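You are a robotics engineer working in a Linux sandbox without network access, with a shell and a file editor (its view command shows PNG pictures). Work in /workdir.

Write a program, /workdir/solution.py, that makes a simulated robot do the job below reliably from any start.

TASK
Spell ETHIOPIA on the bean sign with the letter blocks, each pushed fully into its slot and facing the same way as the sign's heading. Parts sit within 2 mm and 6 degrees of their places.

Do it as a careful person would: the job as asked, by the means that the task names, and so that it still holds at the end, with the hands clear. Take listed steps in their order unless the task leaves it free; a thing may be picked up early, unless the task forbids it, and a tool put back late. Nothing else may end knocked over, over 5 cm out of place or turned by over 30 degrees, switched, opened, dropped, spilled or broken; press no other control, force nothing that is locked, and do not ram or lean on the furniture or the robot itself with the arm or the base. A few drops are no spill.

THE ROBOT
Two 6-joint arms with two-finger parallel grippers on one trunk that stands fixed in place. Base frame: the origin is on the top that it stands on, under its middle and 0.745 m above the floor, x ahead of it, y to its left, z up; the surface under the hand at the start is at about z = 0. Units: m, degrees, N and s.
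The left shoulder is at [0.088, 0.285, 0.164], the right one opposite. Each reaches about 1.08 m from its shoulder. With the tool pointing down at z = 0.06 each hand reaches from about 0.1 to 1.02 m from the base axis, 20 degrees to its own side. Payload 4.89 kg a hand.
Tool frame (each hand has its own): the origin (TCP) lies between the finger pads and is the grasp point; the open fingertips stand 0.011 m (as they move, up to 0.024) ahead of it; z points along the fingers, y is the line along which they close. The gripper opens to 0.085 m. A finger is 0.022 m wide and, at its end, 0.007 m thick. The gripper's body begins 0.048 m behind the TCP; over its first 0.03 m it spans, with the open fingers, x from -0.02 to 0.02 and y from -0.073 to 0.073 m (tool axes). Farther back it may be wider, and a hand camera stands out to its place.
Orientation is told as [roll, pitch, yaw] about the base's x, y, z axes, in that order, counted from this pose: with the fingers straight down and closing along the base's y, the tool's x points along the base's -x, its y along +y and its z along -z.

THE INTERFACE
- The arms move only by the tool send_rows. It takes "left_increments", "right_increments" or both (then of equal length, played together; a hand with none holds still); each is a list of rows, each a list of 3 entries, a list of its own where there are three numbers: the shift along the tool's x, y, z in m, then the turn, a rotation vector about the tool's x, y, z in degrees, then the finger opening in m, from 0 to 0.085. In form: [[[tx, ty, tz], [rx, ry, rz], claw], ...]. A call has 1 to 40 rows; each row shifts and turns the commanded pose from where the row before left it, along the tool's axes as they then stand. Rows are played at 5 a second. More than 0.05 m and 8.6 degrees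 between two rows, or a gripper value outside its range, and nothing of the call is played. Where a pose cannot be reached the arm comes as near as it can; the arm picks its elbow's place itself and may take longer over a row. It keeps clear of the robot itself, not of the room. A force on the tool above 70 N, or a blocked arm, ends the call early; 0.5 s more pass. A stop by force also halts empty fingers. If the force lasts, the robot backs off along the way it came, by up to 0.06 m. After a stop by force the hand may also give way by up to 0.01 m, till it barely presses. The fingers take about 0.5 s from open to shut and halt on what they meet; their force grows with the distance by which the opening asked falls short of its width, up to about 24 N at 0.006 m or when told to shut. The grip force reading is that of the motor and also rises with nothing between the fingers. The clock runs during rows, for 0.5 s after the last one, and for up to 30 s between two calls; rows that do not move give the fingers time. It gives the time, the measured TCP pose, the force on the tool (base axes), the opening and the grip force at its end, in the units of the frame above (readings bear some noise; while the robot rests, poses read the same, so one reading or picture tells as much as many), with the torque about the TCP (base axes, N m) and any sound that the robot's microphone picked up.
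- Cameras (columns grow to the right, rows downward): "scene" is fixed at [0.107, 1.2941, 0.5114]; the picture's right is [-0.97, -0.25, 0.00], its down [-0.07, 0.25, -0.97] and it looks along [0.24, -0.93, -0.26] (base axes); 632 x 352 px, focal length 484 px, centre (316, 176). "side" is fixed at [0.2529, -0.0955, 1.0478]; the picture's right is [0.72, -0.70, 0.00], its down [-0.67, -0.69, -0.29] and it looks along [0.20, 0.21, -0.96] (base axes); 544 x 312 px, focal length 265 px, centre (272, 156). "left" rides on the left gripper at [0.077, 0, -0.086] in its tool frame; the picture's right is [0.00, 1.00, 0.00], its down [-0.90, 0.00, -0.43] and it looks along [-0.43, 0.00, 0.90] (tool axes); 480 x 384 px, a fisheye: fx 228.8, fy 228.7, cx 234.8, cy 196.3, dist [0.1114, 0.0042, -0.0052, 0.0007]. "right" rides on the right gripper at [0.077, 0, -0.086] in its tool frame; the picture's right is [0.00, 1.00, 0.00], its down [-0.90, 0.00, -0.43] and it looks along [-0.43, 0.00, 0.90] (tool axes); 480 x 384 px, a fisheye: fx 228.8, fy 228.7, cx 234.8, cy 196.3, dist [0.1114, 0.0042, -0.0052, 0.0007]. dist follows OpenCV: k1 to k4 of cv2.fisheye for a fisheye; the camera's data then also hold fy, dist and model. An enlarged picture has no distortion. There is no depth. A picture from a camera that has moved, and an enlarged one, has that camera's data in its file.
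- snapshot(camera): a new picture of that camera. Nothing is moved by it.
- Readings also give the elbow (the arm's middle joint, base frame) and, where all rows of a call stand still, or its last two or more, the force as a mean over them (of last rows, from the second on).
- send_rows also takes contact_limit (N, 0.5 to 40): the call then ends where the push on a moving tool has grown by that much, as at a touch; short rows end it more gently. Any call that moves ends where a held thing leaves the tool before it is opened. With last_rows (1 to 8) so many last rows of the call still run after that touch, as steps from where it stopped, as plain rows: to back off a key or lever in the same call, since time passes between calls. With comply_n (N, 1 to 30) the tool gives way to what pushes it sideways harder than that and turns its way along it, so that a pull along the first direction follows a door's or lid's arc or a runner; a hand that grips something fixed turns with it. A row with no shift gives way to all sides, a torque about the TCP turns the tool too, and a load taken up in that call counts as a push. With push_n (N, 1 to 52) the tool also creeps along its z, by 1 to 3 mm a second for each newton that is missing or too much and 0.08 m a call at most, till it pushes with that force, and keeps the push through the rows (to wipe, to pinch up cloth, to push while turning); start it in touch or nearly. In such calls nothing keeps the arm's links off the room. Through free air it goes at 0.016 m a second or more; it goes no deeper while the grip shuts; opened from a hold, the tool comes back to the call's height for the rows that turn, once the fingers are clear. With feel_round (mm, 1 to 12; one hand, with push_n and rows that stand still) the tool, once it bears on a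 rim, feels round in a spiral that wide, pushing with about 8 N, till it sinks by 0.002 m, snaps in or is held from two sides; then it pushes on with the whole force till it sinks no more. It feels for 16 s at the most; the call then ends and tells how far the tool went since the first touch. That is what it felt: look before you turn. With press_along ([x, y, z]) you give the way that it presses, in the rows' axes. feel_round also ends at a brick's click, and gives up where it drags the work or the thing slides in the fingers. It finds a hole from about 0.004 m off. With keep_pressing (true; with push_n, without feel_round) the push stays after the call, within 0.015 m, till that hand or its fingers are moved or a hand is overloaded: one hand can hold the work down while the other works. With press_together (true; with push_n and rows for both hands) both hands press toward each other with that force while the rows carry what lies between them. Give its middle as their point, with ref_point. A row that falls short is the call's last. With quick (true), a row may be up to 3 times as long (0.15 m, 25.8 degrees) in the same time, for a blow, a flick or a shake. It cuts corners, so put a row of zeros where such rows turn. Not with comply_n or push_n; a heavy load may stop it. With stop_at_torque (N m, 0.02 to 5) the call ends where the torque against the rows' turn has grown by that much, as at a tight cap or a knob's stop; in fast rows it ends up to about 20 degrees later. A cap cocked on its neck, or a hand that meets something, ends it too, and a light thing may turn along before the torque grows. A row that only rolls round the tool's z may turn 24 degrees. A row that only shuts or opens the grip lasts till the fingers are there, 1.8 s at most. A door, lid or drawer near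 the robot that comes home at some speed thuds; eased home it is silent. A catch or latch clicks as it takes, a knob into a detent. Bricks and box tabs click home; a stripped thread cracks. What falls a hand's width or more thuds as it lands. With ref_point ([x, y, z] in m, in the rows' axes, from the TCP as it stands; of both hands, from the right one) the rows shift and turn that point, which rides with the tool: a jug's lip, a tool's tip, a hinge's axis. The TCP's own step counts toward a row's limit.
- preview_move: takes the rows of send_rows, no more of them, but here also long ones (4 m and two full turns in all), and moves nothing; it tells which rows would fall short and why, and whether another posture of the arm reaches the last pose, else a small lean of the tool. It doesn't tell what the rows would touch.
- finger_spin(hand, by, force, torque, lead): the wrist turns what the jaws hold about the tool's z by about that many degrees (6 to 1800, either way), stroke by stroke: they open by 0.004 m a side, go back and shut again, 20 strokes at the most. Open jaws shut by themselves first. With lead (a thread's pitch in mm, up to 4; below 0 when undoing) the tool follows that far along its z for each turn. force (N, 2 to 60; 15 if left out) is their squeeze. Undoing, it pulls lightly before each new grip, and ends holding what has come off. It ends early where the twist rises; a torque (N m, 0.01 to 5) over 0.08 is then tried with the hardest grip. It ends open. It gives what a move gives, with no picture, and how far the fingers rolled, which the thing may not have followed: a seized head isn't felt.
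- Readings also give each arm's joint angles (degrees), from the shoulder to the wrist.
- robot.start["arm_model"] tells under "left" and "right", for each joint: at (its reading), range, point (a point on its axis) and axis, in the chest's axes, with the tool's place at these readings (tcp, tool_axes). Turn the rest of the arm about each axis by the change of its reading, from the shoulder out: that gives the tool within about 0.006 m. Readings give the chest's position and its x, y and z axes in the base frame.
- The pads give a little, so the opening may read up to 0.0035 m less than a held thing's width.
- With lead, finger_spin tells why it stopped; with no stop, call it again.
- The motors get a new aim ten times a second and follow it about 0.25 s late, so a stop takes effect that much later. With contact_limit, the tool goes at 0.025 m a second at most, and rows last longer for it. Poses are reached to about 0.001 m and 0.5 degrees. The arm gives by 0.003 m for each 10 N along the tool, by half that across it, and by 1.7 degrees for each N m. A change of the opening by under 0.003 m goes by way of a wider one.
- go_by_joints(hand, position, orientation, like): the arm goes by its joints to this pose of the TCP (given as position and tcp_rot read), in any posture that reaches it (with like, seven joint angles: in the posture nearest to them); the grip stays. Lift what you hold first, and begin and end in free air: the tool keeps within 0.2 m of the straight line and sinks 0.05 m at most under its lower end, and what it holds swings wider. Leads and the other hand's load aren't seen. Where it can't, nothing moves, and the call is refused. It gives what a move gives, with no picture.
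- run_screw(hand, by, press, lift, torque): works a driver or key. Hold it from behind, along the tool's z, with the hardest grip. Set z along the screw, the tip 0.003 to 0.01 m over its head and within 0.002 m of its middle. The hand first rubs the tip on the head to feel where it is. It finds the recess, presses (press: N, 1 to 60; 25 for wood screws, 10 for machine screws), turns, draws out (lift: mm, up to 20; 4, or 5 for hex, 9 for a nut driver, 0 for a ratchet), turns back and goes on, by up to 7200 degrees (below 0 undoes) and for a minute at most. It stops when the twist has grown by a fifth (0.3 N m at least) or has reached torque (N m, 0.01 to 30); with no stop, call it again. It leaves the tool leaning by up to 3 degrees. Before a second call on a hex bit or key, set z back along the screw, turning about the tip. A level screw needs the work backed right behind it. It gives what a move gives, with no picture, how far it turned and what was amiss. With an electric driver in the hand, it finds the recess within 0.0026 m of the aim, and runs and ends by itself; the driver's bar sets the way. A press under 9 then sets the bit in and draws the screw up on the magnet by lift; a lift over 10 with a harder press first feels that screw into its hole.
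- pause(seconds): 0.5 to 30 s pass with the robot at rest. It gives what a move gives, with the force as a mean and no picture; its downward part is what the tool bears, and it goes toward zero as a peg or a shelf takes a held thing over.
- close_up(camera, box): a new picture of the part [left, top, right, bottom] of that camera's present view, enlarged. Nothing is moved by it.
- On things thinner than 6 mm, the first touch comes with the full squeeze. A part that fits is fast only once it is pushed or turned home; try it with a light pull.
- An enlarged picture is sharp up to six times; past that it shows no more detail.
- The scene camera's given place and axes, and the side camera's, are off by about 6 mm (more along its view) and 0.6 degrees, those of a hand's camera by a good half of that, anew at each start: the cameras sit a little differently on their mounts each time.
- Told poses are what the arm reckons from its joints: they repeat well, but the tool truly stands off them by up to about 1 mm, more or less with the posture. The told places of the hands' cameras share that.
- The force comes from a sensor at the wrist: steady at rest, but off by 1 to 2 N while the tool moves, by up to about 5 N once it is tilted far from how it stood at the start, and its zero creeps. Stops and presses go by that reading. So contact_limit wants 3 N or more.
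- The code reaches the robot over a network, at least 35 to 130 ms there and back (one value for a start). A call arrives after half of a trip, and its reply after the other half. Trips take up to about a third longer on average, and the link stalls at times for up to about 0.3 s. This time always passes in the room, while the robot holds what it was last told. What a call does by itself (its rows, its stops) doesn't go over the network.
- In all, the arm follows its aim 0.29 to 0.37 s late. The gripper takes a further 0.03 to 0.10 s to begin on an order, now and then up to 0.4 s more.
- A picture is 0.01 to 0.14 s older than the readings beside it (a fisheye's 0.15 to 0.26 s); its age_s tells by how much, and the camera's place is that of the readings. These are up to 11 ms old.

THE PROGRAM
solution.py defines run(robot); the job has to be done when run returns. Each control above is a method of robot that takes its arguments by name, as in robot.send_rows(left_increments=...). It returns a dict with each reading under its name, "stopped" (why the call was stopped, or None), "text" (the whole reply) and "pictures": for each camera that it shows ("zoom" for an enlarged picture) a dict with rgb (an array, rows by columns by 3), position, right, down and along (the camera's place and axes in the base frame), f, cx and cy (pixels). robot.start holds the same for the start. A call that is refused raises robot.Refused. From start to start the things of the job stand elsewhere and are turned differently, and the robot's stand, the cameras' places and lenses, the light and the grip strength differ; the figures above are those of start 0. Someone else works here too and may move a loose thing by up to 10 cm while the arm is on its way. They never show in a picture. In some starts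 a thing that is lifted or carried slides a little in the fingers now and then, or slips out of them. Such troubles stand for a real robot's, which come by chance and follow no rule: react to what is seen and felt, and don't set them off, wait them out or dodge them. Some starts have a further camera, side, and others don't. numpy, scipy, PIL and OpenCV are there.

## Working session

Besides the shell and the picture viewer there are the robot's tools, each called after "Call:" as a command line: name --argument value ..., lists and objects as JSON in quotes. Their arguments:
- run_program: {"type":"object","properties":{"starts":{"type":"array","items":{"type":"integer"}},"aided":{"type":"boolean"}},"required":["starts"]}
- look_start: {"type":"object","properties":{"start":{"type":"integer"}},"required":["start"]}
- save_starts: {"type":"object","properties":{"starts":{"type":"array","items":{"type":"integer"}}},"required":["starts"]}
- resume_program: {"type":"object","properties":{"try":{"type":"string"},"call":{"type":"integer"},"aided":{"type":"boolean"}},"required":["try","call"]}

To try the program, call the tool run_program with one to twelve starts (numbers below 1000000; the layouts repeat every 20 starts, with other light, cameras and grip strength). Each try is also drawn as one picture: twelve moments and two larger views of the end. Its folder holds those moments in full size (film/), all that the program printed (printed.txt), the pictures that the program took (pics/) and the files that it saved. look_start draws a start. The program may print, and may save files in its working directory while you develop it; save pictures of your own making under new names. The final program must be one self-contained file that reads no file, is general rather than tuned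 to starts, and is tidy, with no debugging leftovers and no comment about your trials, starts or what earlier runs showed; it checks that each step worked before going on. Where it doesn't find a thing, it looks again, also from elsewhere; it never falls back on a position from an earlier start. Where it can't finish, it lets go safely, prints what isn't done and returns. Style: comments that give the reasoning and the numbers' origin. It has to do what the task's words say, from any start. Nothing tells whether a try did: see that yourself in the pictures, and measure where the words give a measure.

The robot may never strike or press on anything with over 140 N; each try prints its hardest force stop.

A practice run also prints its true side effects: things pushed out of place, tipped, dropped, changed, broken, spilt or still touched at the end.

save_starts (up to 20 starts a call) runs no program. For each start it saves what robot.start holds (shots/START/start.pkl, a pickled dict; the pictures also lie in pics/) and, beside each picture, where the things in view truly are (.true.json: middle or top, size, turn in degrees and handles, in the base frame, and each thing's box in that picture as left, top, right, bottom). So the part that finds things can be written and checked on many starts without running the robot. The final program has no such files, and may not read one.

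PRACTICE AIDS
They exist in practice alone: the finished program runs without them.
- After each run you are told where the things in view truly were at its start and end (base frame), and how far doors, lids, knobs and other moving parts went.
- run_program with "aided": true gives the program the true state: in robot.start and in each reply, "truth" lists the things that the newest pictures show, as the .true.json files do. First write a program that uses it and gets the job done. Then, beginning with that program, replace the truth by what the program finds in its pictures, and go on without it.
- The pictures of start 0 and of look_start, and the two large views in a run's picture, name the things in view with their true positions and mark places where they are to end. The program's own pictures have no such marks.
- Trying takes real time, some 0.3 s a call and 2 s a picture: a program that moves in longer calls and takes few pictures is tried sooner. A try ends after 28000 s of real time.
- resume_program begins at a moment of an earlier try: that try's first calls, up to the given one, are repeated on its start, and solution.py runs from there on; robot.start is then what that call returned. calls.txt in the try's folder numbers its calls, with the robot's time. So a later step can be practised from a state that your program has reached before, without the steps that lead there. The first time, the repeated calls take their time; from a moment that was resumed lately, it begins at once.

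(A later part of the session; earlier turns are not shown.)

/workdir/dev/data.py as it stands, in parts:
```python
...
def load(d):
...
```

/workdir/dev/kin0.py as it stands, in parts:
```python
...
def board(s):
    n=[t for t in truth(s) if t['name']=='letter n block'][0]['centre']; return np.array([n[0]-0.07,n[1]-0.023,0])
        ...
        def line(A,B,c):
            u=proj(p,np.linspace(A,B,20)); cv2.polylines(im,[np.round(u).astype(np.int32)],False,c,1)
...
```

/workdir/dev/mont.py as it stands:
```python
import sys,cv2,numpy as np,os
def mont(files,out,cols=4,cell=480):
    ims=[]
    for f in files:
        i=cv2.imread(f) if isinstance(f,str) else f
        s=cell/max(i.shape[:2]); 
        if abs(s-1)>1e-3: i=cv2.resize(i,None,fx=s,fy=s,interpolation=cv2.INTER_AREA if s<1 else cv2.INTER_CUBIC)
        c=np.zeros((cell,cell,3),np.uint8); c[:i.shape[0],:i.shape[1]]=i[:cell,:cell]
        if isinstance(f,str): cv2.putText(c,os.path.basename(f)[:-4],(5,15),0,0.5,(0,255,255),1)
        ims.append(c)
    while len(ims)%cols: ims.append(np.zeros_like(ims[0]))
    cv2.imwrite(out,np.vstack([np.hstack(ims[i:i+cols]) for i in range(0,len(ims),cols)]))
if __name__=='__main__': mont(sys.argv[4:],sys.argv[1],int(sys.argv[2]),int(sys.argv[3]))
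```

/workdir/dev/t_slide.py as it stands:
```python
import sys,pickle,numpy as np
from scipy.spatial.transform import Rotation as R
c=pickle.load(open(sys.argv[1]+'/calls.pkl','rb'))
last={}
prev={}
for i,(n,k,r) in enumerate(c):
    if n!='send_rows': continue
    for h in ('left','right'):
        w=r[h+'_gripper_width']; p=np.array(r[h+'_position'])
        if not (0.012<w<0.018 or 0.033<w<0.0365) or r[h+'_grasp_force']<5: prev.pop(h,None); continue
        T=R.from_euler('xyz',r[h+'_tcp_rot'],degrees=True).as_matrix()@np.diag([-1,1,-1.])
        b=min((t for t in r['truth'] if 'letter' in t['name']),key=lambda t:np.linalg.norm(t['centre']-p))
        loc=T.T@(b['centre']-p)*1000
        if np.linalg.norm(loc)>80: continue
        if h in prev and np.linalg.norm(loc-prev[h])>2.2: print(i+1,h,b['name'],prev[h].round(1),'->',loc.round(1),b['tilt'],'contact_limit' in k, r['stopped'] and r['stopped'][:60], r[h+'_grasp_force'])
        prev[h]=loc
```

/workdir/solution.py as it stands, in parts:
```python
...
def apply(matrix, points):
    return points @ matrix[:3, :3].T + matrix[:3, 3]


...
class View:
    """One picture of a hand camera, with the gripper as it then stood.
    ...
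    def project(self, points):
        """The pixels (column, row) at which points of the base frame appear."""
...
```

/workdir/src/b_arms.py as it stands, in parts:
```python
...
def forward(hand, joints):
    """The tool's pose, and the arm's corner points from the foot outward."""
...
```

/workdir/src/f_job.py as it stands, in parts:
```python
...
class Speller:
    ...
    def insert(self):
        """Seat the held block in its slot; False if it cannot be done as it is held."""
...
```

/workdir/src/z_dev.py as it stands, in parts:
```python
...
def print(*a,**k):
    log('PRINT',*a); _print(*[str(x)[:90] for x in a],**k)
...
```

```bash
cd /workdir && cat > dev/t_calls.py <<'E'
import sys,pickle,numpy as np
sys.path.insert(0,'/workdir'); import solution as S
d,a,b=sys.argv[1],int(sys.argv[2]),int(sys.argv[3])
c=pickle.load(open(d+'/calls.pkl','rb'))
for i in range(a-1,min(b,len(c))):
    n,k,r=c[i]
    if n!='send_rows': print(i+1,n,k.get('camera')); continue
    h='left' if 'left_increments' in k else 'right'
    q=np.delete(r[h+'_joint angles'],2)
    print(i+1,h[0],len(k[h+'_increments']),{x:y for x,y in k.items() if x in('contact_limit','push_n','feel_round')} or '',r[h+'_position'],r[h+'_tcp_rot'],'w',r[h+'_gripper_width'],'q',q.round().astype(int),'F',r[h+'_ft_force'],(r['stopped'] or '')[8:60])
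    if len(sys.argv)>4: print('     corners',S.forward(h,q)[1][3:].round(3).tolist(),'elbow',r[h+'_elbow'])
E
python3 dev/t_calls.py runs/010_start23 257 259 1; echo; python3 dev/t_calls.py runs/010_start4 200 204 1; echo; python3 dev/t_calls.py runs/010_start25 223 225 1; echo; python3 dev/t_calls.py runs/010_start39 228 230 1;  python3 dev/t_calls.py runs/010_start39 382 383 1
```

```text
257 r 3  [0.0543, 0.1139, 0.1949] [-0.5, 0.2, 30.1] w 0.0847 q [ 76   8 104 112  90  46] F [0.3, 0.1, -0.3] 
     corners [[0.067, -0.364, 0.585], [0.154, -0.011, 0.438], [0.031, 0.019, 0.438], [0.055, 0.116, 0.437]] elbow [0.0671, -0.3639, 0.585]
258 r 32  [0.1013, -0.031, 0.2472] [0.2, 0.3, -30.2] w 0.0847 q [ 64 -16 118 102  90  94] F [0.2, -0.2, -0.2] in row 29 (right hand): the arm was blocked (forearm
     corners [[0.002, -0.521, 0.573], [0.172, -0.178, 0.489], [0.058, -0.122, 0.489], [0.102, -0.032, 0.489]] elbow [0.002, -0.5211, 0.5729]
259 r 10  [0.2164, 0.1157, 0.1993] [-0.1, 0.0, -89.9] w 0.0847 q [ 60  10 101 111  90 150] F [-0.1, -0.3, -0.3] 
     corners [[0.092, -0.351, 0.582], [0.276, -0.035, 0.442], [0.166, 0.029, 0.442], [0.217, 0.116, 0.441]] elbow [0.0919, -0.351, 0.5821]

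200 r 11  [0.3365, -0.2736, 0.2003] [-0.1, 0.4, 90.2] w 0.0851 q [  3 -28 132 105  90 -87] F [0.8, 0.4, -0.8] 
     corners [[-0.136, -0.423, 0.541], [0.243, -0.404, 0.442], [0.236, -0.277, 0.442], [0.336, -0.272, 0.442]] elbow [-0.1359, -0.423, 0.5409]
201 snapshot right
202 r 14  [0.1911, -0.185, 0.1985] [-0.3, 0.0, 41.2] w 0.0851 q [ 31 -36 136 100  90 -10] F [0.7, 0.6, -0.8] in row 9 (right hand): the arm was blocked (forearm 
     corners [[-0.159, -0.545, 0.506], [0.171, -0.344, 0.441], [0.105, -0.236, 0.441], [0.191, -0.184, 0.441]] elbow [-0.1601, -0.545, 0.5059]
203 r 19  [0.1925, -0.1802, 0.1989] [-0.3, 0.1, 38.9] w 0.0851 q [ 32 -35 136 100  90  -7] F [0.2, 0.2, -0.3] in row 3 (right hand): the arm was blocked; the comm
     corners [[-0.152, -0.544, 0.511], [0.175, -0.34, 0.441], [0.108, -0.232, 0.441], [0.193, -0.179, 0.441]] elbow [-0.152, -0.5452, 0.511]
204 r 19  [0.1935, -0.1775, 0.1991] [-0.4, 0.1, 37.4] w 0.0851 q [ 33 -35 135 100  90  -5] F [0.5, -0.1, -0.6] in row 2 (right hand): the arm was blocked; the comm
     corners [[-0.148, -0.544, 0.513], [0.177, -0.337, 0.441], [0.109, -0.23, 0.441], [0.193, -0.176, 0.441]] elbow [-0.148, -0.544, 0.514]

223 r 2  [0.1071, -0.0346, 0.1949] [-0.2, 0.1, -29.9] w 0.0853 q [ 63 -14 125 111  90  93] F [0.2, -0.1, 0.3] 
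     corners [[0.007, -0.507, 0.577], [0.175, -0.181, 0.437], [0.062, -0.123, 0.437], [0.108, -0.034, 0.437]] elbow [0.0069, -0.507, 0.577]
224 r 6  [0.069, -0.0884, 0.193] [0.0, -0.2, -44.4] w 0.0853 q [ 65 -24 131 108  90 109] F [0.2, -0.3, 0.7] in row 4 (right hand): the arm was blocked (forearm 
     corners [[-0.018, -0.57, 0.554], [0.141, -0.232, 0.435], [0.026, -0.178, 0.435], [0.068, -0.088, 0.435]] elbow [-0.0191, -0.5698, 0.5541]
225 r 8  [0.2362, 0.0231, 0.1997] [-0.2, -0.1, -90.0] w 0.0853 q [ 52  -1 113 112  90 142] F [-0.3, 0.2, 0.4] 
     corners [[0.051, -0.42, 0.589], [0.275, -0.133, 0.442], [0.175, -0.055, 0.442], [0.237, 0.024, 0.442]] elbow [0.0511, -0.4202, 0.589]

228 r 2  [0.2743, 0.0195, 0.1951] [0.0, -0.8, -89.7] w 0.0281 q [ 48   2 111 112  91 138] F [-0.6, 0.1, -0.1] 
     corners [[0.063, -0.406, 0.589], [0.303, -0.136, 0.438], [0.208, -0.052, 0.438], [0.274, 0.023, 0.436]] elbow [0.0623, -0.4068, 0.589]
229 r 14  [0.2588, -0.0922, 0.4086] [0.2, -0.2, -46.3] w 0.0853 q [ 38 -17  95  78  90  85] F [-0.6, -0.3, 0.1] in row 8 (right hand): the arm was blocked; the comm
     corners [[-0.042, -0.492, 0.57], [0.258, -0.254, 0.65], [0.18, -0.154, 0.65], [0.258, -0.092, 0.651]] elbow [-0.0421, -0.4922, 0.5702]
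230 r 10  [0.335, 0.1232, 0.2] [-0.3, -0.2, -90.0] w 0.0853 q [ 50  17  92 109  90 140] F [-0.5, 0.3, 0.5] 
     corners [[0.134, -0.319, 0.57], [0.37, -0.034, 0.442], [0.273, 0.047, 0.442], [0.336, 0.124, 0.441]] elbow [0.134, -0.3192, 0.5699]
382 r 3  [0.1524, -0.0251, 0.1948] [0.0, 0.0, 0.1] w 0.0853 q [ 58 -11 123 112  90  57] F [-0.8, -0.3, -0.1] 
     corners [[0.01, -0.485, 0.581], [0.206, -0.178, 0.437], [0.098, -0.11, 0.437], [0.152, -0.025, 0.437]] elbow [0.0098, -0.4849, 0.5809]
383 r 15  [0.1544, -0.0271, 0.198] [-0.4, 0.2, 0.1] w 0.0853 q [ 57 -11 122 110  90  57] F [-0.7, -0.2, -0.2] in row 2 (right hand): the arm was blocked (forearm 
     corners [[0.009, -0.486, 0.581], [0.208, -0.178, 0.44], [0.101, -0.109, 0.44], [0.156, -0.025, 0.44]] elbow [0.0091, -0.486, 0.581]
```

```bash
cd /workdir && ls runs/010_start39/pics | head -8; ls runs/010_start39/film; python3 dev/mont.py /tmp/m.png 2 700 runs/010_start23/pics/000_scene.png runs/010_start4/pics/000_scene.png runs/010_start25/pics/000_scene.png runs/010_start39/pics/000_scene.png; python3 - <<'E'
import cv2
i=cv2.imread('/tmp/m.png'); import numpy as np
cv2.imwrite('/tmp/m.png',np.vstack([i[:400],i[700:1100]]))
import pickle
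for s,n in ((23,258),(39,383),(39,229)):
    c=pickle.load(open(f'/workdir/runs/010_start{s}/calls.pkl','rb'))
    print([l for l in c[n-1][2]['text'].split('\n') if not l.startswith(('left_','right_','chest'))])
E
```

```text
000_left.json
000_left.png
000_right.json
000_right.png
000_scene.json
000_scene.png
000_side.json
000_side.png
00_0s.png
01_26s.png
02_49s.png
03_93s.png
04_118s.png
05_151s.png
06_191s.png
07_242s.png
08_312s.png
09_413s.png
10_514s.png
11_631s.png
['t: 423.0', "right joints allow a turn about the tool's z of: [80.0, -260.0]", 'the right forearm leant on something, up to 119 N', 'hardest press of base, trunk or arm so far: 56 N', 'stops so far: 1', 'stopped in row 29 (right hand): the arm was blocked (forearm on something outside); the commanded pose is now the measured one']
['t: 630.8', "right joints allow a turn about the tool's z of: [110.0, -230.0]", 'the right forearm leant on something, up to 51 N', 'hardest press of base, trunk or arm so far: 46 N', 'stops so far: 2', 'stopped in row 2 (right hand): the arm was blocked (forearm on something outside); the commanded pose is now the measured one']
['t: 377.3', "right joints allow a turn about the tool's z of: [90.0, -260.0]", 'the right forearm leant on something, up to 18 N', 'stops so far: 1', 'stopped in row 8 (right hand): the arm was blocked; the commanded pose is now the measured one']
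```

View /tmp/m.png

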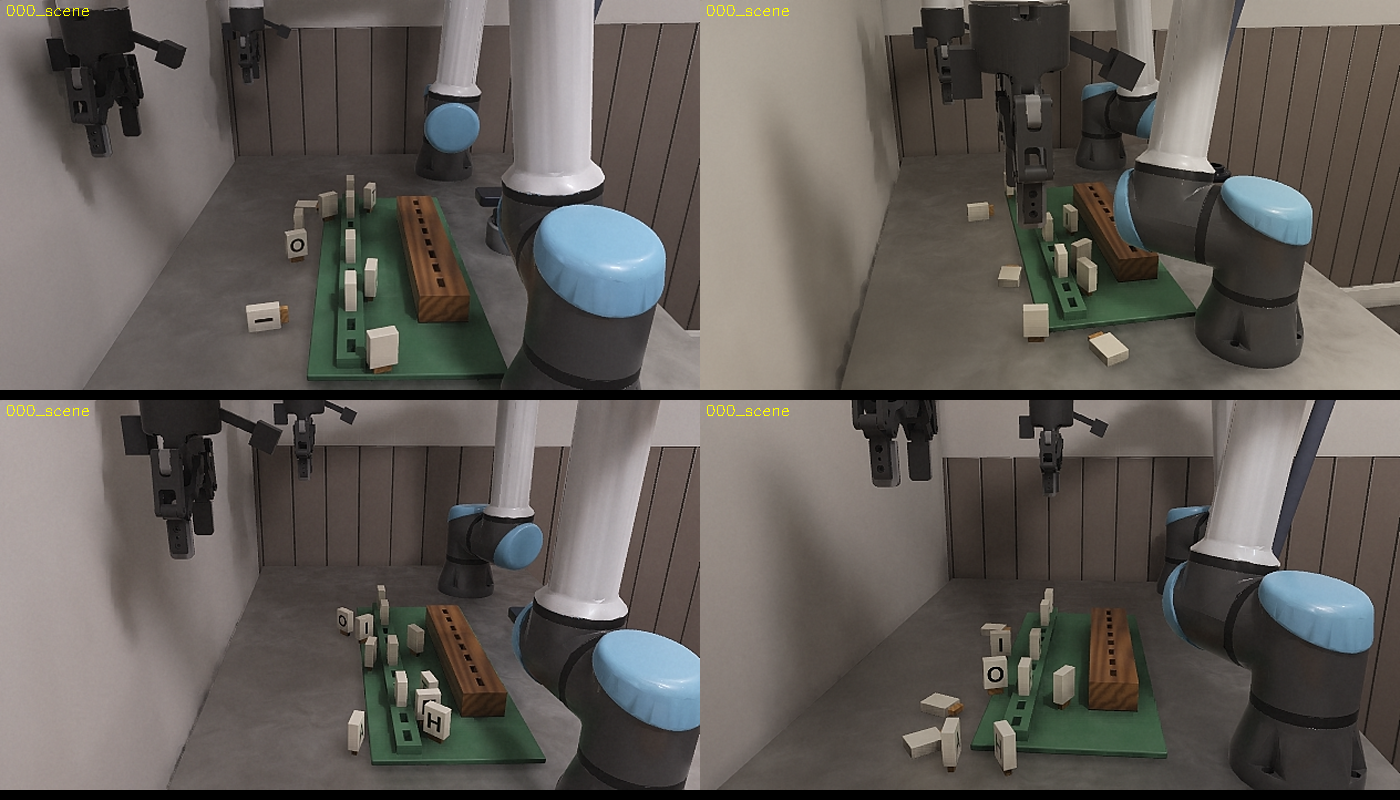

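```bash
cd /workdir && cat dev/kin0.py | tail -20; sed -n 1,30p src/c2_sign.py; cat > dev/t_wall.py <<'E'
import sys,pickle,numpy as np,cv2
sys.path.insert(0,'/workdir/dev'); import kin0
from mont import mont
ims=[]
for s in range(20):
    st=pickle.load(open(f'/workdir/shots/{s}/start.pkl','rb')); p=st['pictures']['scene']
    b=kin0.board(s); 
    sx,sy=b[0]-0.06,b[1]
    R=np.array([p['right'],p['down'],p['along']]); pr=lambda P:(lambda l:(l[:,:2]/l[:,2:]*p['f']+[p['cx'],p['cy']]))((np.array(P)-p['position'])@R.T)
    im=cv2.resize(p['rgb'][...,::-1],None,fx=2,fy=2,interpolation=cv2.INTER_CUBIC)
    for dy,c in((-0.6,(0,0,255)),(-0.65,(0,255,0)),(-0.7,(255,0,0))):
        q=(pr([[sx+0.46,sy+dy,0],[sx+0.3,sy+dy,0]])*2).astype(int); cv2.line(im,tuple(q[0]),tuple(q[1]),c,1)
    c=(pr([[sx+0.38,sy-0.65,0.03]])*2).astype(int)[0]
    ims.append(cv2.resize(im[max(0,c[1]-60):c[1]+60,max(0,c[0]-90):c[0]+90],(360,240),interpolation=cv2.INTER_CUBIC))
cv2.imwrite('/tmp/m.png',np.vstack([np.hstack(ims[i:i+4]) for i in range(0,16,4)]))
E
python3 dev/t_wall.py
```

```text
    for c in ['scene','side','left','right']:
        for t in json.load(open(f'/workdir/shots/{s}/pics/000_{c}.true.json'))['things']: th[(t['name'],tuple(t['centre']))]=t
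    return list(th.values())
def board(s):
    n=[t for t in truth(s) if t['name']=='letter n block'][0]['centre']; return np.array([n[0]-0.07,n[1]-0.023,0])
if __name__=='__main__':
    tiles=[]
    for s in range(20):
        d=pickle.load(open(f'shots/{s}/start.pkl','rb'))
        for h in ['left','right']:
            q=np.delete(d['arm_model'][h]['at'],2); p,R,_=fk(h,q)
            print(s,h,np.round((p-d[h+'_position'])*1000,1),np.round(np.degrees(Rot.from_matrix(R.T@R_of(d[h+'_tcp_rot'])).magnitude()),2),d['arm_model'][h]['point'][0],d['pictures'][h]['f'],d['pictures'][h]['dist'],end=' | ')
        print()
        p=d['pictures']['scene']; im=p['rgb'][...,::-1].copy(); b=board(s)
        def line(A,B,c):
            u=proj(p,np.linspace(A,B,20)); cv2.polylines(im,[np.round(u).astype(np.int32)],False,c,1)
        line(b+[0.4,-0.75,0],b+[0.4,0.5,0],(0,255,255)); line(b+[0.4,-0.75,0],b+[-0.4,-0.75,0],(0,255,255))
        line([0,0,0],[0,0,0.6],(0,0,255)); line([0,0,0.1],[0.1,0,0.1],(0,0,255))
        tiles.append(im)
    cv2.imwrite('/tmp/a.png',np.vstack([np.hstack([tiles[i] for i in r]) for r in [[0,1,3],[8,12,17],[9,14,19]]]))
# --------------------------------------------------------------------------
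# Finding the sign, and calibrating the hand cameras on its slots
# --------------------------------------------------------------------------

# The sign's frame: origin in the middle of its top, x in the reading
# direction, y away from the reader, z up. Sizes are measured in close-ups.
SIGN_TOP = 0.057
SLOT_PITCH = 0.043
SLOT_HALF = np.array([0.0125, 0.0045])
SLOT_RIM = -0.001      # the dark opening begins under a chamfer

# What stands fixed, in the frame of a sign that is read from the robot's side:
# the sign, the rack behind it, the board under both, and the table. The sizes
# and the wall's distance are measured in pictures.
FIXTURES = [box([-0.185, -0.036, -SIGN_TOP], [0.185, 0.035, 0]),
            box([-0.278, 0.112, -SIGN_TOP], [0.278, 0.148, 0.028 - SIGN_TOP]),
            box([-0.29, -0.065, -SIGN_TOP], [0.29, 0.185, 0.012 - SIGN_TOP]),
            box([-1, -1, -1], [1, 1, -SIGN_TOP])]
WALL_BEHIND_SIGN = 0.46


def slot_frame(sign, slot):
    return sign @ pose([(slot - (len(WORD) - 1) / 2) * SLOT_PITCH, 0, 0])


def find_sign(view):
    """The sign's frame to a few millimetres from one view, or None.

    The sign is the place where eight dark spots at the slots' pitch lie in a
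    row on reddish wood. It is taken to be read from the robot's side."""
```

View /tmp/m.png

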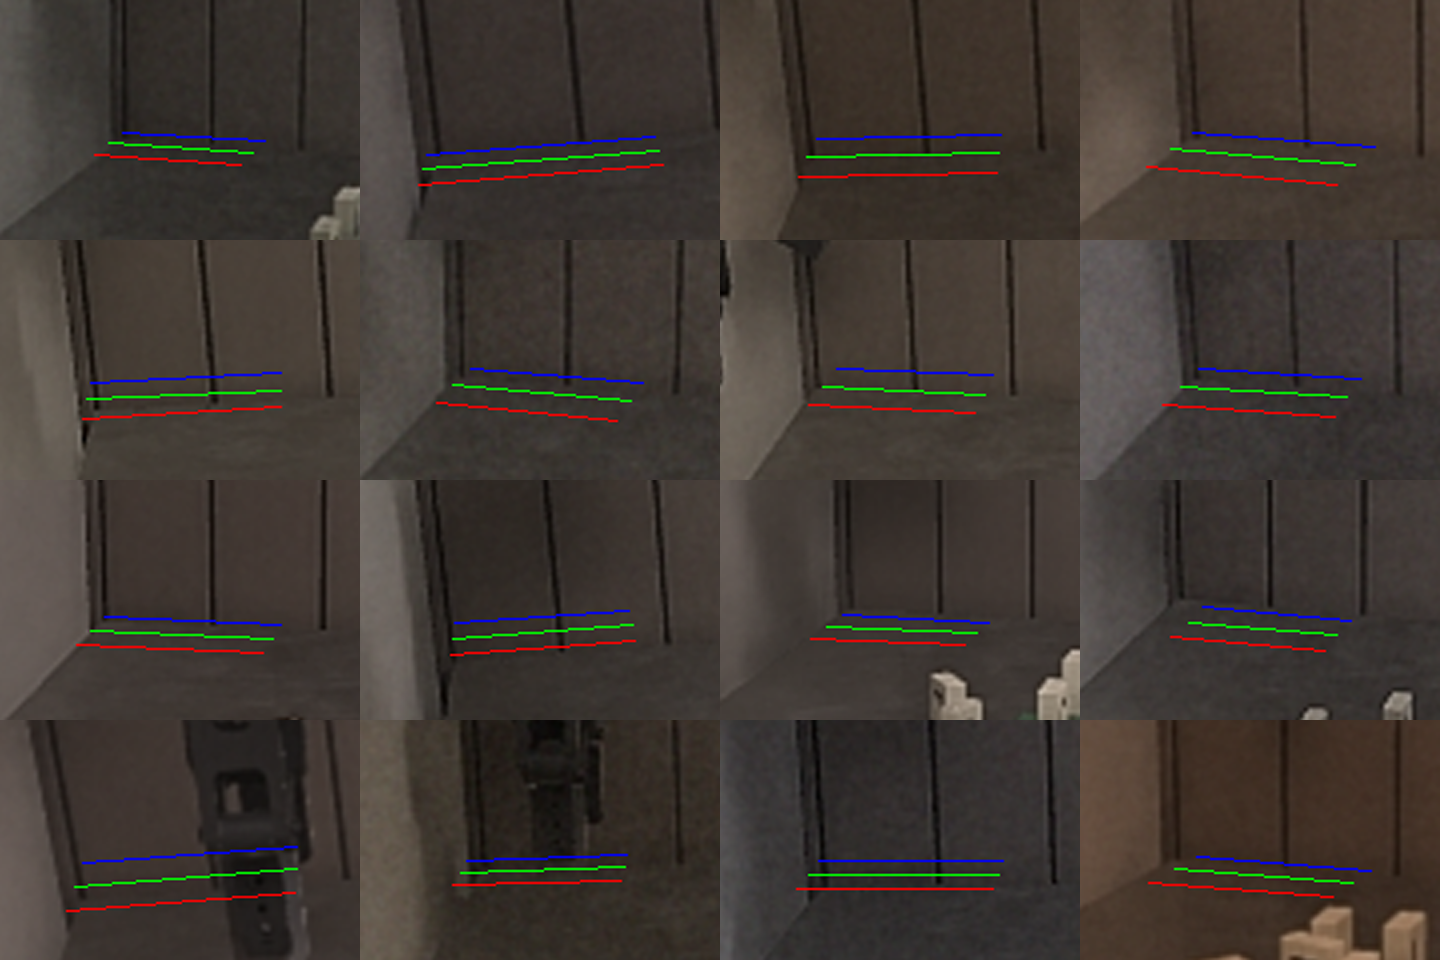

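```bash
cd /workdir && python3 - <<'E'
import pickle,glob,collections,re
for d in sorted(glob.glob('runs/010_*')+glob.glob('runs/008_*')):
    c=pickle.load(open(d+'/calls.pkl','rb')); seen=collections.Counter(); sg=None; out=[]
    for i,(n,k,r) in enumerate(c):
        for l in r['text'].split('\n'):
            if l.startswith(('left_','right_','chest','t:','stopped','left joints','right joints','stops so','hardest','the left tool went','the right tool went')) or n!='send_rows': continue
            out.append((i+1,l[:70]))
        t=[t for t in r['truth'] if t['name'] in('bean sign',)]
        if t and (t[0]['centre'],t[0]['yaw'])!=sg:
            sg=(t[0]['centre'],t[0]['yaw']); out.append((i+1,sg,{x:y for x,y in k.items() if x in('contact_limit','push_n','feel_round')}))
    print(d,out)
E
echo; cut -c1-130 runs/010_start4/dev.txt | sed -n 1,47p
```

```text
runs/008_start0 [(1, ([0.275, 0.025, 0.035], -90.0), {})]
runs/008_start21 [(1, ([0.275, -0.025, 0.035], -90.0), {}), (97, 'heard: thud'), (726, 'heard: thud')]
runs/010_start0 [(1, ([0.275, 0.025, 0.035], -90.0), {})]
runs/010_start2 [(4, ([0.225, 0.075, 0.035], -90.0), {}), (87, ([0.223, 0.075, 0.035], -89.0), {'push_n': 10, 'feel_round': 5}), (160, ([0.223, 0.075, 0.035], -90.0), {})]
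runs/010_start21 [(1, ([0.275, -0.025, 0.035], -90.0), {}), (97, 'heard: thud'), (200, 'heard: thud')]
runs/010_start23 [(2, ([0.175, 0.075, 0.035], -90.0), {}), (175, ([0.174, 0.075, 0.035], -90.0), {'push_n': 10, 'feel_round': 5}), (258, 'the right forearm leant on something, up to 119 N')]
runs/010_start25 [(4, ([0.175, 0.025, 0.035], -90.0), {}), (224, 'the right forearm leant on something, up to 146 N')]
runs/010_start38 [(1, ([0.225, 0.075, 0.035], -90.0), {}), (73, ([0.225, 0.074, 0.035], -90.0), {'push_n': 10, 'feel_round': 5})]
runs/010_start39 [(1, ([0.275, 0.125, 0.035], -90.0), {}), (229, 'the right forearm leant on something, up to 18 N'), (230, 'the right forearm leant on something, up to 22 N'), (282, 'heard: thud'), (383, 'the right forearm leant on something, up to 51 N')]
runs/010_start4 [(1, ([0.175, 0.075, 0.035], -90.0), {}), (169, ([0.174, 0.075, 0.035], -90.0), {'push_n': 10, 'feel_round': 5}), (202, 'the right forearm leant on something, up to 115 N'), (203, 'the right forearm leant on something, up to 42 N'), (204, 'the right forearm leant on something, up to 29 N')]

  72.4 #36 PLAN E left 0.00 0 0.0160 0.0300 0.00
  81.5 #39 again E [0.60 0.59] [0.0002 1.75]
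  87.8 #44 held 0.53 [0.53 0.53 0.51] [0.0009 0.90]
  92.4 #46 held 0.59 [0.59 0.59 0.59] [0.0043 2.01]
  98.0 #50 above [1.00 0.88 10.42] (left hand): the force on the tool changed by as much
  99.7 #51 above [1.00 0.38 3.12] None
  99.7 #51 above [1.00 0.38 3.12] None
 102.4 #54 again E [0.63 0.63] [0.0006 1.12]
 102.4 #54 PLAN I left 0.00 0 0.0160 0.0300 0.00
 109.0 #56 again I [0.61 0.61] [0.0003 0.64]
 115.2 #61 held 0.50 [0.50 0.50 0.45] [0.0027 0.75]
 121.7 #63 held 0.59 [0.58 0.59 0.59] [0.0038 1.97]
 127.7 #67 above [0.89 0.16 0.38] (left hand): the force on the tool changed by as much
 129.5 #68 above [1.09 -0.0427 0.08] None
 129.5 #68 above [1.09 -0.0427 0.08] None
 133.0 #71 again I [0.64 0.64] [0.0004 0.35]
 133.0 #71 PLAN A left 0.00 0 0.0160 0.0300 0.00
 137.9 #74 again A [0.47 0.47] [0.0001 0.46]
 144.8 #79 held 0.44 [0.43 0.44 0.35] [0.0024 1.34]
 149.2 #81 held 0.58 [0.58 0.58 0.57] [0.0022 0.18]
 154.6 #85 above [0.26 -0.0201 14.37] (left hand): the force on the tool changed by as much
 156.4 #86 above [0.66 -0.62 4.87] None
 156.4 #86 above [0.66 -0.62 4.87] None
 159.1 #89 again A [0.64 0.64] [0.0004 0.19]
 159.1 #89 PLAN O left 0.0000 0 0.0160 0.0300 0.0000
 163.0 #91 again O [0.63 0.63] [0.0007 0.0450]
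 169.3 #96 held 0.55 [0.55 0.38 0.40] [0.0016 1.31]
 172.1 #98 held 0.59 [0.59 0.59 0.58] [0.0012 0.42]
 177.7 #102 above [0.66 0.51 12.49] (left hand): the force on the tool changed by as much
 179.4 #103 above [0.66 0.0100 4.29] None
 179.4 #103 above [0.66 0.0100 4.29] None
 182.5 #106 again O [0.60 0.61] [0.0004 6.35]
 182.5 #106 PLAN T left 1.45 0 0.0160 0.0230 0.0000
 185.6 #108 again T [0.57 0.57] [0.0006 0.34]
 191.9 #112 PRINT Looking again: the left fingers are 0 mm apart, not 16
 241.1 #142 PLAN I right 3.00 3 0.0160 0.0300 0.00
 254.0 #144 again I [0.50 0.50] [0.0010 0.64]
 260.6 #149 held 0.51 [0.43 0.43 0.51] [0.0164 29.06]
 264.4 #151 held 0.46 [0.46 0.45 0.41] [0.0012 0.54]
 269.8 #154 held 0.46 [0.46 0.43 0.25] [0.0003 0.39]
 269.8 #155 taker 0.40 [-0.33 -2.98 -1.59] [0.0034 1.39]
 287.2 #163 held 0.54 [0.48 0.52 0.54] [0.0103 5.20]
 292.9 #167 above [0.79 0.28 9.16] (left hand): the force on the tool changed by as much
 294.7 #168 above [0.39 0.08 9.06] None
 310.4 #169 above [0.89 6.08 1.96] (left hand): it sank and bears again, or is held from
 313.1 #172 again I [0.51 0.57] [0.0118 4.50]
 313.1 #172 PRINT Looking again: the block I is not where it was
```

```bash
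cd /workdir && cat > dev/kept.py <<'E'
import sys,pickle,numpy as np,cv2,glob
sys.path.insert(0,'/workdir'); sys.path.insert(0,'/workdir/dev')
import solution as S
from mont import mont
def load(d): return pickle.load(open(d+'/kept.pkl','rb'))
def view(k):
    p=dict(k['pic'],rgb=cv2.imdecode(k['png'],1))
    v=S.View(k['hand'],p,k['tool'],0.02,k['mount'],k['offset']); v.fingers=k['fingers']; v.blockers=k['blockers']; return v
def true_block(k,frame):
    c=S.apply(frame,-0.006*S.Z)
    t=min((t for t in k['truth'] if 'letter' in t['name']),key=lambda t:np.linalg.norm(t['centre']-c)); return t,(c-t['centre'])*1000
def draw(v,frames,scale=1,crop=None):
    im=np.ascontiguousarray(v.picture['rgb'][...,::-1]); g=110/max(60,im.mean()); im=np.uint8(np.clip(im*max(1,g),0,255))
    if scale!=1: im=cv2.resize(im,None,fx=scale,fy=scale,interpolation=cv2.INTER_CUBIC)
    for f,c in frames:
        eye=(v.eye-f[:3,3])@f[:3,:3]
        for faces,pts in zip(S.EDGE_FACES,S.EDGE_POINTS):
            if (eye*faces>S.BODY).any():
                q=(v.project(S.apply(f,pts))+0.5)*scale-0.5; cv2.polylines(im,[np.int32(q*16)],False,c,1,cv2.LINE_AA,4)
    if crop:
        c=(v.project(frames[0][0][:3,3])*scale).astype(int); im=cv2.copyMakeBorder(im,crop,crop,crop,crop,0); im=im[c[1]:c[1]+2*crop,c[0]:c[0]+2*crop]
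    return np.ascontiguousarray(im)
if __name__=='__main__':
    K=load(sys.argv[1]); ims=[]
    for k in K:
        if str(k['call']) in sys.argv[2:]:
            v=view(k); im=draw(v,[(k['guess'],(0,0,255)),(k['frame'],(0,255,0))],*((3,240) if v.fisheye else ()))
            t,e=true_block(k,k['frame']) if k['truth'] else ({},0*S.Z)
            cv2.putText(im,f"{k['call']} {k['tag']} {k['score']:.2f} e{e.round(1)} tilt {t.get('tilt')} {np.degrees(np.arccos(k['frame'][2,2])):.0f}",(5,15),0,0.5,(0,255,255),1); ims.append(im)
    mont(ims,'/tmp/m.png',min(3,len(ims)),480)
E
python3 dev/kept.py runs/010_start4 149 151 154 155 163 172; python3 dev/t_slide.py runs/010_start4
```

```text
82 left letter a block [-2.   0.4 34.8] -> [-0.9 -0.2 39.2] 0 False None 25.1
99 left letter o block [ 1.1 -0.  34.8] -> [ 0.9 -0.3 38.4] 1 False None 24.5
166 left letter i block [-10.5  -0.6  44. ] -> [-13.   -0.5  42.8] 30 False None 25.2
169 left letter i block [-13.7  -0.2  42.7] -> [-18.6  -0.1  38.4] 13 False stopped in row 5 (left hand): it sank and bears again, or is 24.8
```

View /tmp/m.png

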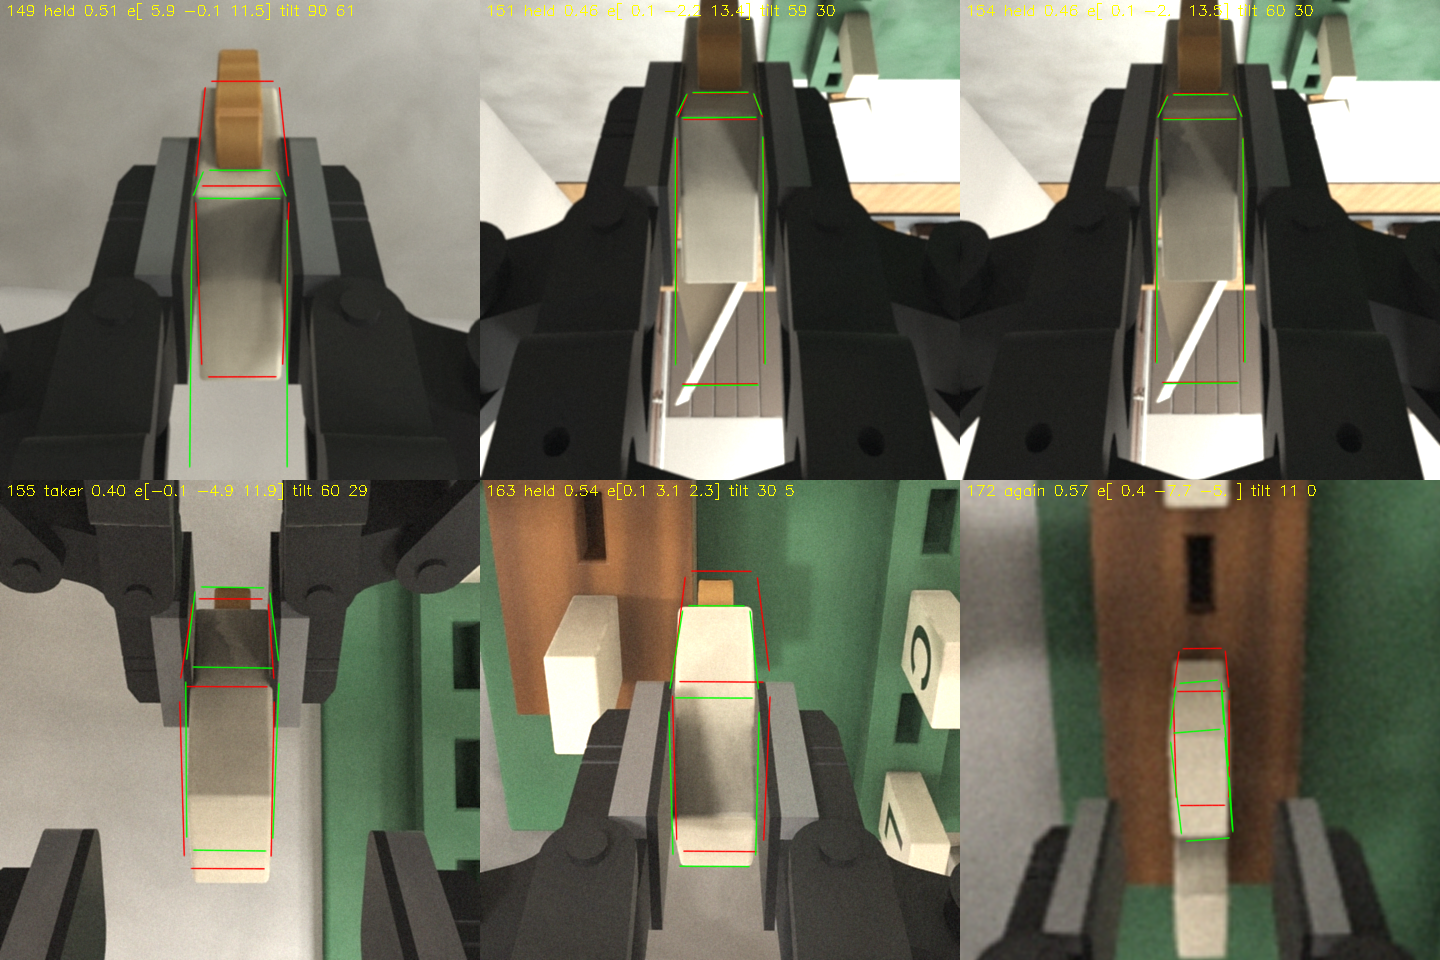

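```bash
cd /workdir && cat > dev/t_kept.py <<'E'
import sys; sys.path.insert(0,'/workdir/dev')
from kept import *
import collections
rows=collections.defaultdict(list)
for d in sorted(glob.glob('/workdir/runs/010_*')):
    for k in load(d):
        t,e=true_block(k,k['frame']); tg,eg=true_block(k,k['guess'])
        tilt=np.degrees(np.arccos(k['frame'][2,2]))-t['tilt']
        top=k['tag']=='held' and (np.linalg.inv(k['tool'])@k['guess'])[2,2]<-0.8
        tag=k['tag']+('_top' if top else '')+('_%d'%(k['extra']*1000) if k['tag']=='held' else '')
        et=k['tool'][:3,:3].T@e
        rows[tag].append([*et,tilt,k['score']])
        if np.linalg.norm(e)>4.5 or abs(tilt)>5: print(d[-7:],k['call'],tag,et.round(1),round(tilt),round(k['score'],2),'guess err',(k['tool'][:3,:3].T@eg).round(1))
np.set_printoptions(precision=2,suppress=True)
for t,r in rows.items():
    r=np.array(r); print(t,len(r),'median',np.median(r,0),'mad',1.48*np.median(abs(r-np.median(r,0)),0),'min score',r[:,4].min().round(2))
E
python3 dev/t_kept.py; python3 dev/t_calls.py runs/010_start4 63 69 | cut -c1-150; grep -h "above" runs/010_*/dev.txt | awk '{print $2}' | wc -l; grep -c "it sank\|gave up\|drag" runs/010_*/dev.txt; grep -h -B2 -A1 "MISS" runs/010_*/dev.txt | cut -c1-120 | head -24
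```

```text
_start0 126 held_16 [ 3.  -0.1  0.4] -13 0.55 guess err [-0.3  0.3  0.1]
_start0 129 held_16 [ 3.6 -0.2 -0.6] -14 0.54 guess err [3.  0.3 0.4]
_start0 130 taker [ 5.7 -0.1  3.4] -13 0.32 guess err [1.5 0.3 3.3]
_start0 271 held_36 [-2.   0.5 -5.8] 16 0.47 guess err [-0.8  0.2  0.1]
_start0 273 held_36 [-5.   0.1 -5.5] 18 0.49 guess err [-4.4 -1.3 -7.1]
start23 188 held_36 [-4.5 -0.1 -6.7] 21 0.52 guess err [-2.1 -1.2 -2. ]
start25 133 held_top_36 [-2.6  0.5  4.5] 1 0.51 guess err [0.1 1.  0.6]
start38 47 held_top_16 [ 2.  -0.2 -8.4] 33 0.48 guess err [-0.6  1.  -0.2]
start38 49 held_top_16 [ 3.3 -0.1 -6.2] -31 0.48 guess err [ 4.4 -1.4 -9.2]
start38 58 held_16 [ 0.6  0.3 -3.3] -34 0.49 guess err [ 2.6 -0.9 -6.2]
start38 67 held_top_16 [ 3.1  0.8 -4.7] -34 0.49 guess err [ 1.5 -0.9 -2.8]
start38 76 held_top_16 [ 2.1  0.  -4.8] -33 0.49 guess err [ 2.3 -1.5 -4.6]
start39 128 again [ 10.2 -31.9  -0. ] 0 0.53 guess err [ 16.7 -51.1  -0. ]
start39 210 held_36 [-3.9 -0.9  3.8] -4 0.53 guess err [-3.7 -0.7  3.7]
start39 267 held_36 [-1.9 -0.3  2.5] -6 0.49 guess err [-2.8  0.1  0.2]
start39 270 held_36 [-1.2 -0.1 -8.5] 17 0.51 guess err [-1.9  0.1  2.5]
start39 274 held_36 [-1.  -0.3 -9.1] 18 0.5 guess err [-1.2  0.1 -8.5]
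start39 275 taker [-1.3  9.8  4.8] 16 0.44 guess err [-0.   8.8  2.3]
start39 333 held_36 [-1.5 -0.5  2.8] -6 0.55 guess err [-1.1  0.2  0.1]
start39 336 held_36 [-2.2 -0.4  3.5] -6 0.55 guess err [-2.2  0.2  3.5]
start39 340 held_36 [-1.6 -0.5  2.9] -6 0.54 guess err [-1.5  0.   3. ]
_start4 149 held_16 [ -5.9  -0.7 -11.4] -29 0.51 guess err [ 2.  -0.2  0.4]
_start4 151 held_16 [ -5.   -0.1 -12.7] -29 0.46 guess err [ -5.9  -0.1 -11.9]
_start4 154 held_16 [ -5.2  -0.1 -12.7] -30 0.46 guess err [ -5.   -0.2 -12.6]
_start4 155 taker [10.2  0.  -7.9] -31 0.4 guess err [  8.5  -0.3 -10.7]
_start4 163 held_top_16 [ 3.1  0.1 -2.3] -25 0.54 guess err [12.8  1.1 -6.9]
_start4 172 again [-8.   0.6  4.4] -11 0.57 guess err [3.7 0.4 5.3]
again 131 median [ 0.37 -0.05 -0.     nan  0.61] mad [0.54 0.53 0.    nan 0.05] min score 0.44
held_top_16 110 median [ 0.36  0.14 -0.21  0.15  0.58] mad [0.85 0.53 0.78 0.94 0.04] min score 0.42
held_16 19 median [ 0.02 -0.16 -0.65 -1.26  0.51] mad [0.37 0.6  1.48 3.36 0.05] min score 0.45
taker 16 median [ 0.4   0.02  0.45 -0.46  0.52] mad [1.07 0.63 2.29 1.39 0.07] min score 0.32
held_36 41 median [-0.47 -0.08  0.33 -0.9   0.51] mad [1.83 0.56 2.26 3.23 0.04] min score 0.45
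back 74 median [ 0.59  0.26 -0.18  1.08  0.61] mad [0.44 0.56 0.88 0.46 0.06] min score 0.43
held_top_36 2 median [-1.69  0.44  3.06 -0.05  0.51] mad [1.3  0.02 2.16 2.13 0.  ] min score 0.51
held_58 1 median [0.05 0.5  0.51 1.11 0.54] mad [0. 0. 0. 0. 0.] min score 0.54
63 close_up left
64 l 3  [0.1733, 0.0984, 0.1948] [-0.3, -1.4, -90.3] w 0.016 q [ 47 -23 131 109  89 -44] F [0.0, -0.4, -0.4] 
65 l 3  [0.1736, 0.0975, 0.1436] [0.2, -1.5, -89.8] w 0.016 q [ 47 -19 137 119  89 -43] F [0.1, -0.3, 0.0] 
66 l 2  [0.1743, 0.0986, 0.1283] [0.2, -1.5, -89.8] w 0.016 q [ 47 -18 139 122  89 -43] F [-0.1, -0.2, 0.0] 
67 l 7 {'contact_limit': 6} [0.1743, 0.0984, 0.1089] [0.4, -1.6, -89.8] w 0.016 q [ 47 -16 141 126  89 -43] F [1.1, -1.0, 0.3] in row 7 (left hand): t
68 l 5 {'push_n': 10} [0.1745, 0.0982, 0.1086] [0.1, -1.3, -89.8] w 0.016 q [ 47 -15 140 126  89 -43] F [1.8, 0.6, 11.0] 
69 l 1  [0.1745, 0.0982, 0.1086] [0.1, -1.3, -89.8] w 0.0282 q [ 47 -15 140 126  89 -43] F [-0.1, -0.3, 0.0] 
192
runs/010_start0/dev.txt:3
runs/010_start2/dev.txt:3
runs/010_start21/dev.txt:0
runs/010_start23/dev.txt:3
runs/010_start25/dev.txt:3
runs/010_start38/dev.txt:5
runs/010_start39/dev.txt:0
runs/010_start4/dev.txt:1
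 103.9 #54 above [0.72 0.16 15.06] None
 119.4 #55 above [-2.88 7.76 11.36] (left hand): it sank and bears again, or is held from
 119.4 #55 MISS
 122.5 #58 held 0.49 [0.48 0.49 0.49] [0.0034 2.46]
--
 129.7 #63 above [0.42 -0.70 14.17] None
 138.3 #64 above [-1.88 3.90 9.47] (left hand): it sank and bears again, or is held from
 138.3 #64 MISS
 141.4 #67 held 0.49 [0.47 0.49 0.48] [0.0029 1.14]
--
 148.6 #72 above [-0.08 -0.34 14.49] None
 163.2 #73 above [-3.58 7.76 10.09] (left hand): it sank and bears again, or is held from
 163.2 #73 MISS
 166.3 #76 held 0.49 [0.49 0.47 0.48] [0.0015 1.95]
--
 173.6 #81 above [1.02 -0.43 14.87] None
 182.4 #82 above [-0.68 6.07 9.77] (left hand): it sank and bears again, or is held from
 182.4 #82 MISS
 184.0 #83 PRINT Looking again: the O does not go into its slot/workdir/dev/t_kept.py:8: RuntimeWarning: invalid value encountered in arccos
  tilt=np.degrees(np.arccos(k['frame'][2,2]))-t['tilt']
```

```bash
cd /workdir && cat > dev/t_slide2.py <<'E'
import sys,pickle,numpy as np,glob
from scipy.spatial.transform import Rotation as R
def axes(t,fn=None):
    return t['yaw'],t['tilt']
for d in sorted(glob.glob(sys.argv[1])):
  c=pickle.load(open(d+'/calls.pkl','rb')); prev={}; ev=[]; holds=0
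  for i,(n,k,r) in enumerate(c):
    if n!='send_rows': continue
    for h in ('left','right'):
        w=r[h+'_gripper_width']; p=np.array(r[h+'_position'])
        if not (0.012<w<0.06) or r[h+'_grasp_force']<12:
            if h in prev and w<0.01: ev.append(f"{i+1}:{h[0]} LOST at z={p[2]:.2f}")
            prev.pop(h,None); continue
        T=R.from_euler('xyz',r[h+'_tcp_rot'],degrees=True).as_matrix()@np.diag([-1,1,-1.])
        b=min((t for t in r['truth'] if 'letter' in t['name']),key=lambda t:np.linalg.norm(t['centre']-p))
        loc=T.T@(b['centre']-p)*1000
        if np.linalg.norm(loc)>80: continue
        holds+=h not in prev
        if h in prev and np.linalg.norm(loc-prev[h][0])>2.0 and not {'push_n','contact_limit'}&set(k):
            dT=np.degrees(R.from_matrix(T@prev[h][2].T).magnitude())
            ev.append(f"{i+1}:{h[0]} w{w*1000:.0f} d={(loc-prev[h][0]).round(0)} g={(-T[2]).round(1)} tilt {prev[h][1]}->{b['tilt']} toolturn {dT:.0f}")
        prev[h]=loc,b['tilt'],T
  print(d,'holds',holds); print('   '+'\n   '.join(ev))
E
python3 dev/t_slide2.py 'runs/010_*'
```

```text
runs/010_start0 holds 15
   
runs/010_start2 holds 10
   78:l w16 d=[0. 1. 2.] g=[0. 0. 1.] tilt 1->1 toolturn 0
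runs/010_start21 holds 9
   97:l LOST at z=0.19
   200:l LOST at z=0.23
runs/010_start23 holds 11
   46:l w16 d=[-0.  1.  2.] g=[-0. -0.  1.] tilt 1->1 toolturn 0
   103:l w16 d=[-0. -0.  3.] g=[0. 0. 1.] tilt 1->1 toolturn 2
   120:r w16 d=[-0.  1.  5.] g=[-0. -0.  1.] tilt 0->0 toolturn 107
   220:r w16 d=[-2.  1.  4.] g=[-0.  0.  1.] tilt 45->4 toolturn 98
runs/010_start25 holds 8
   
runs/010_start38 holds 10
   
runs/010_start39 holds 14
   45:l w16 d=[-0.  0.  9.] g=[-0. -0.  1.] tilt 0->2 toolturn 156
   282:l LOST at z=0.20
runs/010_start4 holds 7
   82:l w16 d=[ 1. -1.  4.] g=[ 0. -0.  1.] tilt 1->0 toolturn 0
   99:l w16 d=[-0. -0.  4.] g=[0. 0. 1.] tilt 1->1 toolturn 0
   112:l LOST at z=0.19
   166:l w16 d=[-2.  0. -1.] g=[-0.1  0.   1. ] tilt 36->30 toolturn 0
```

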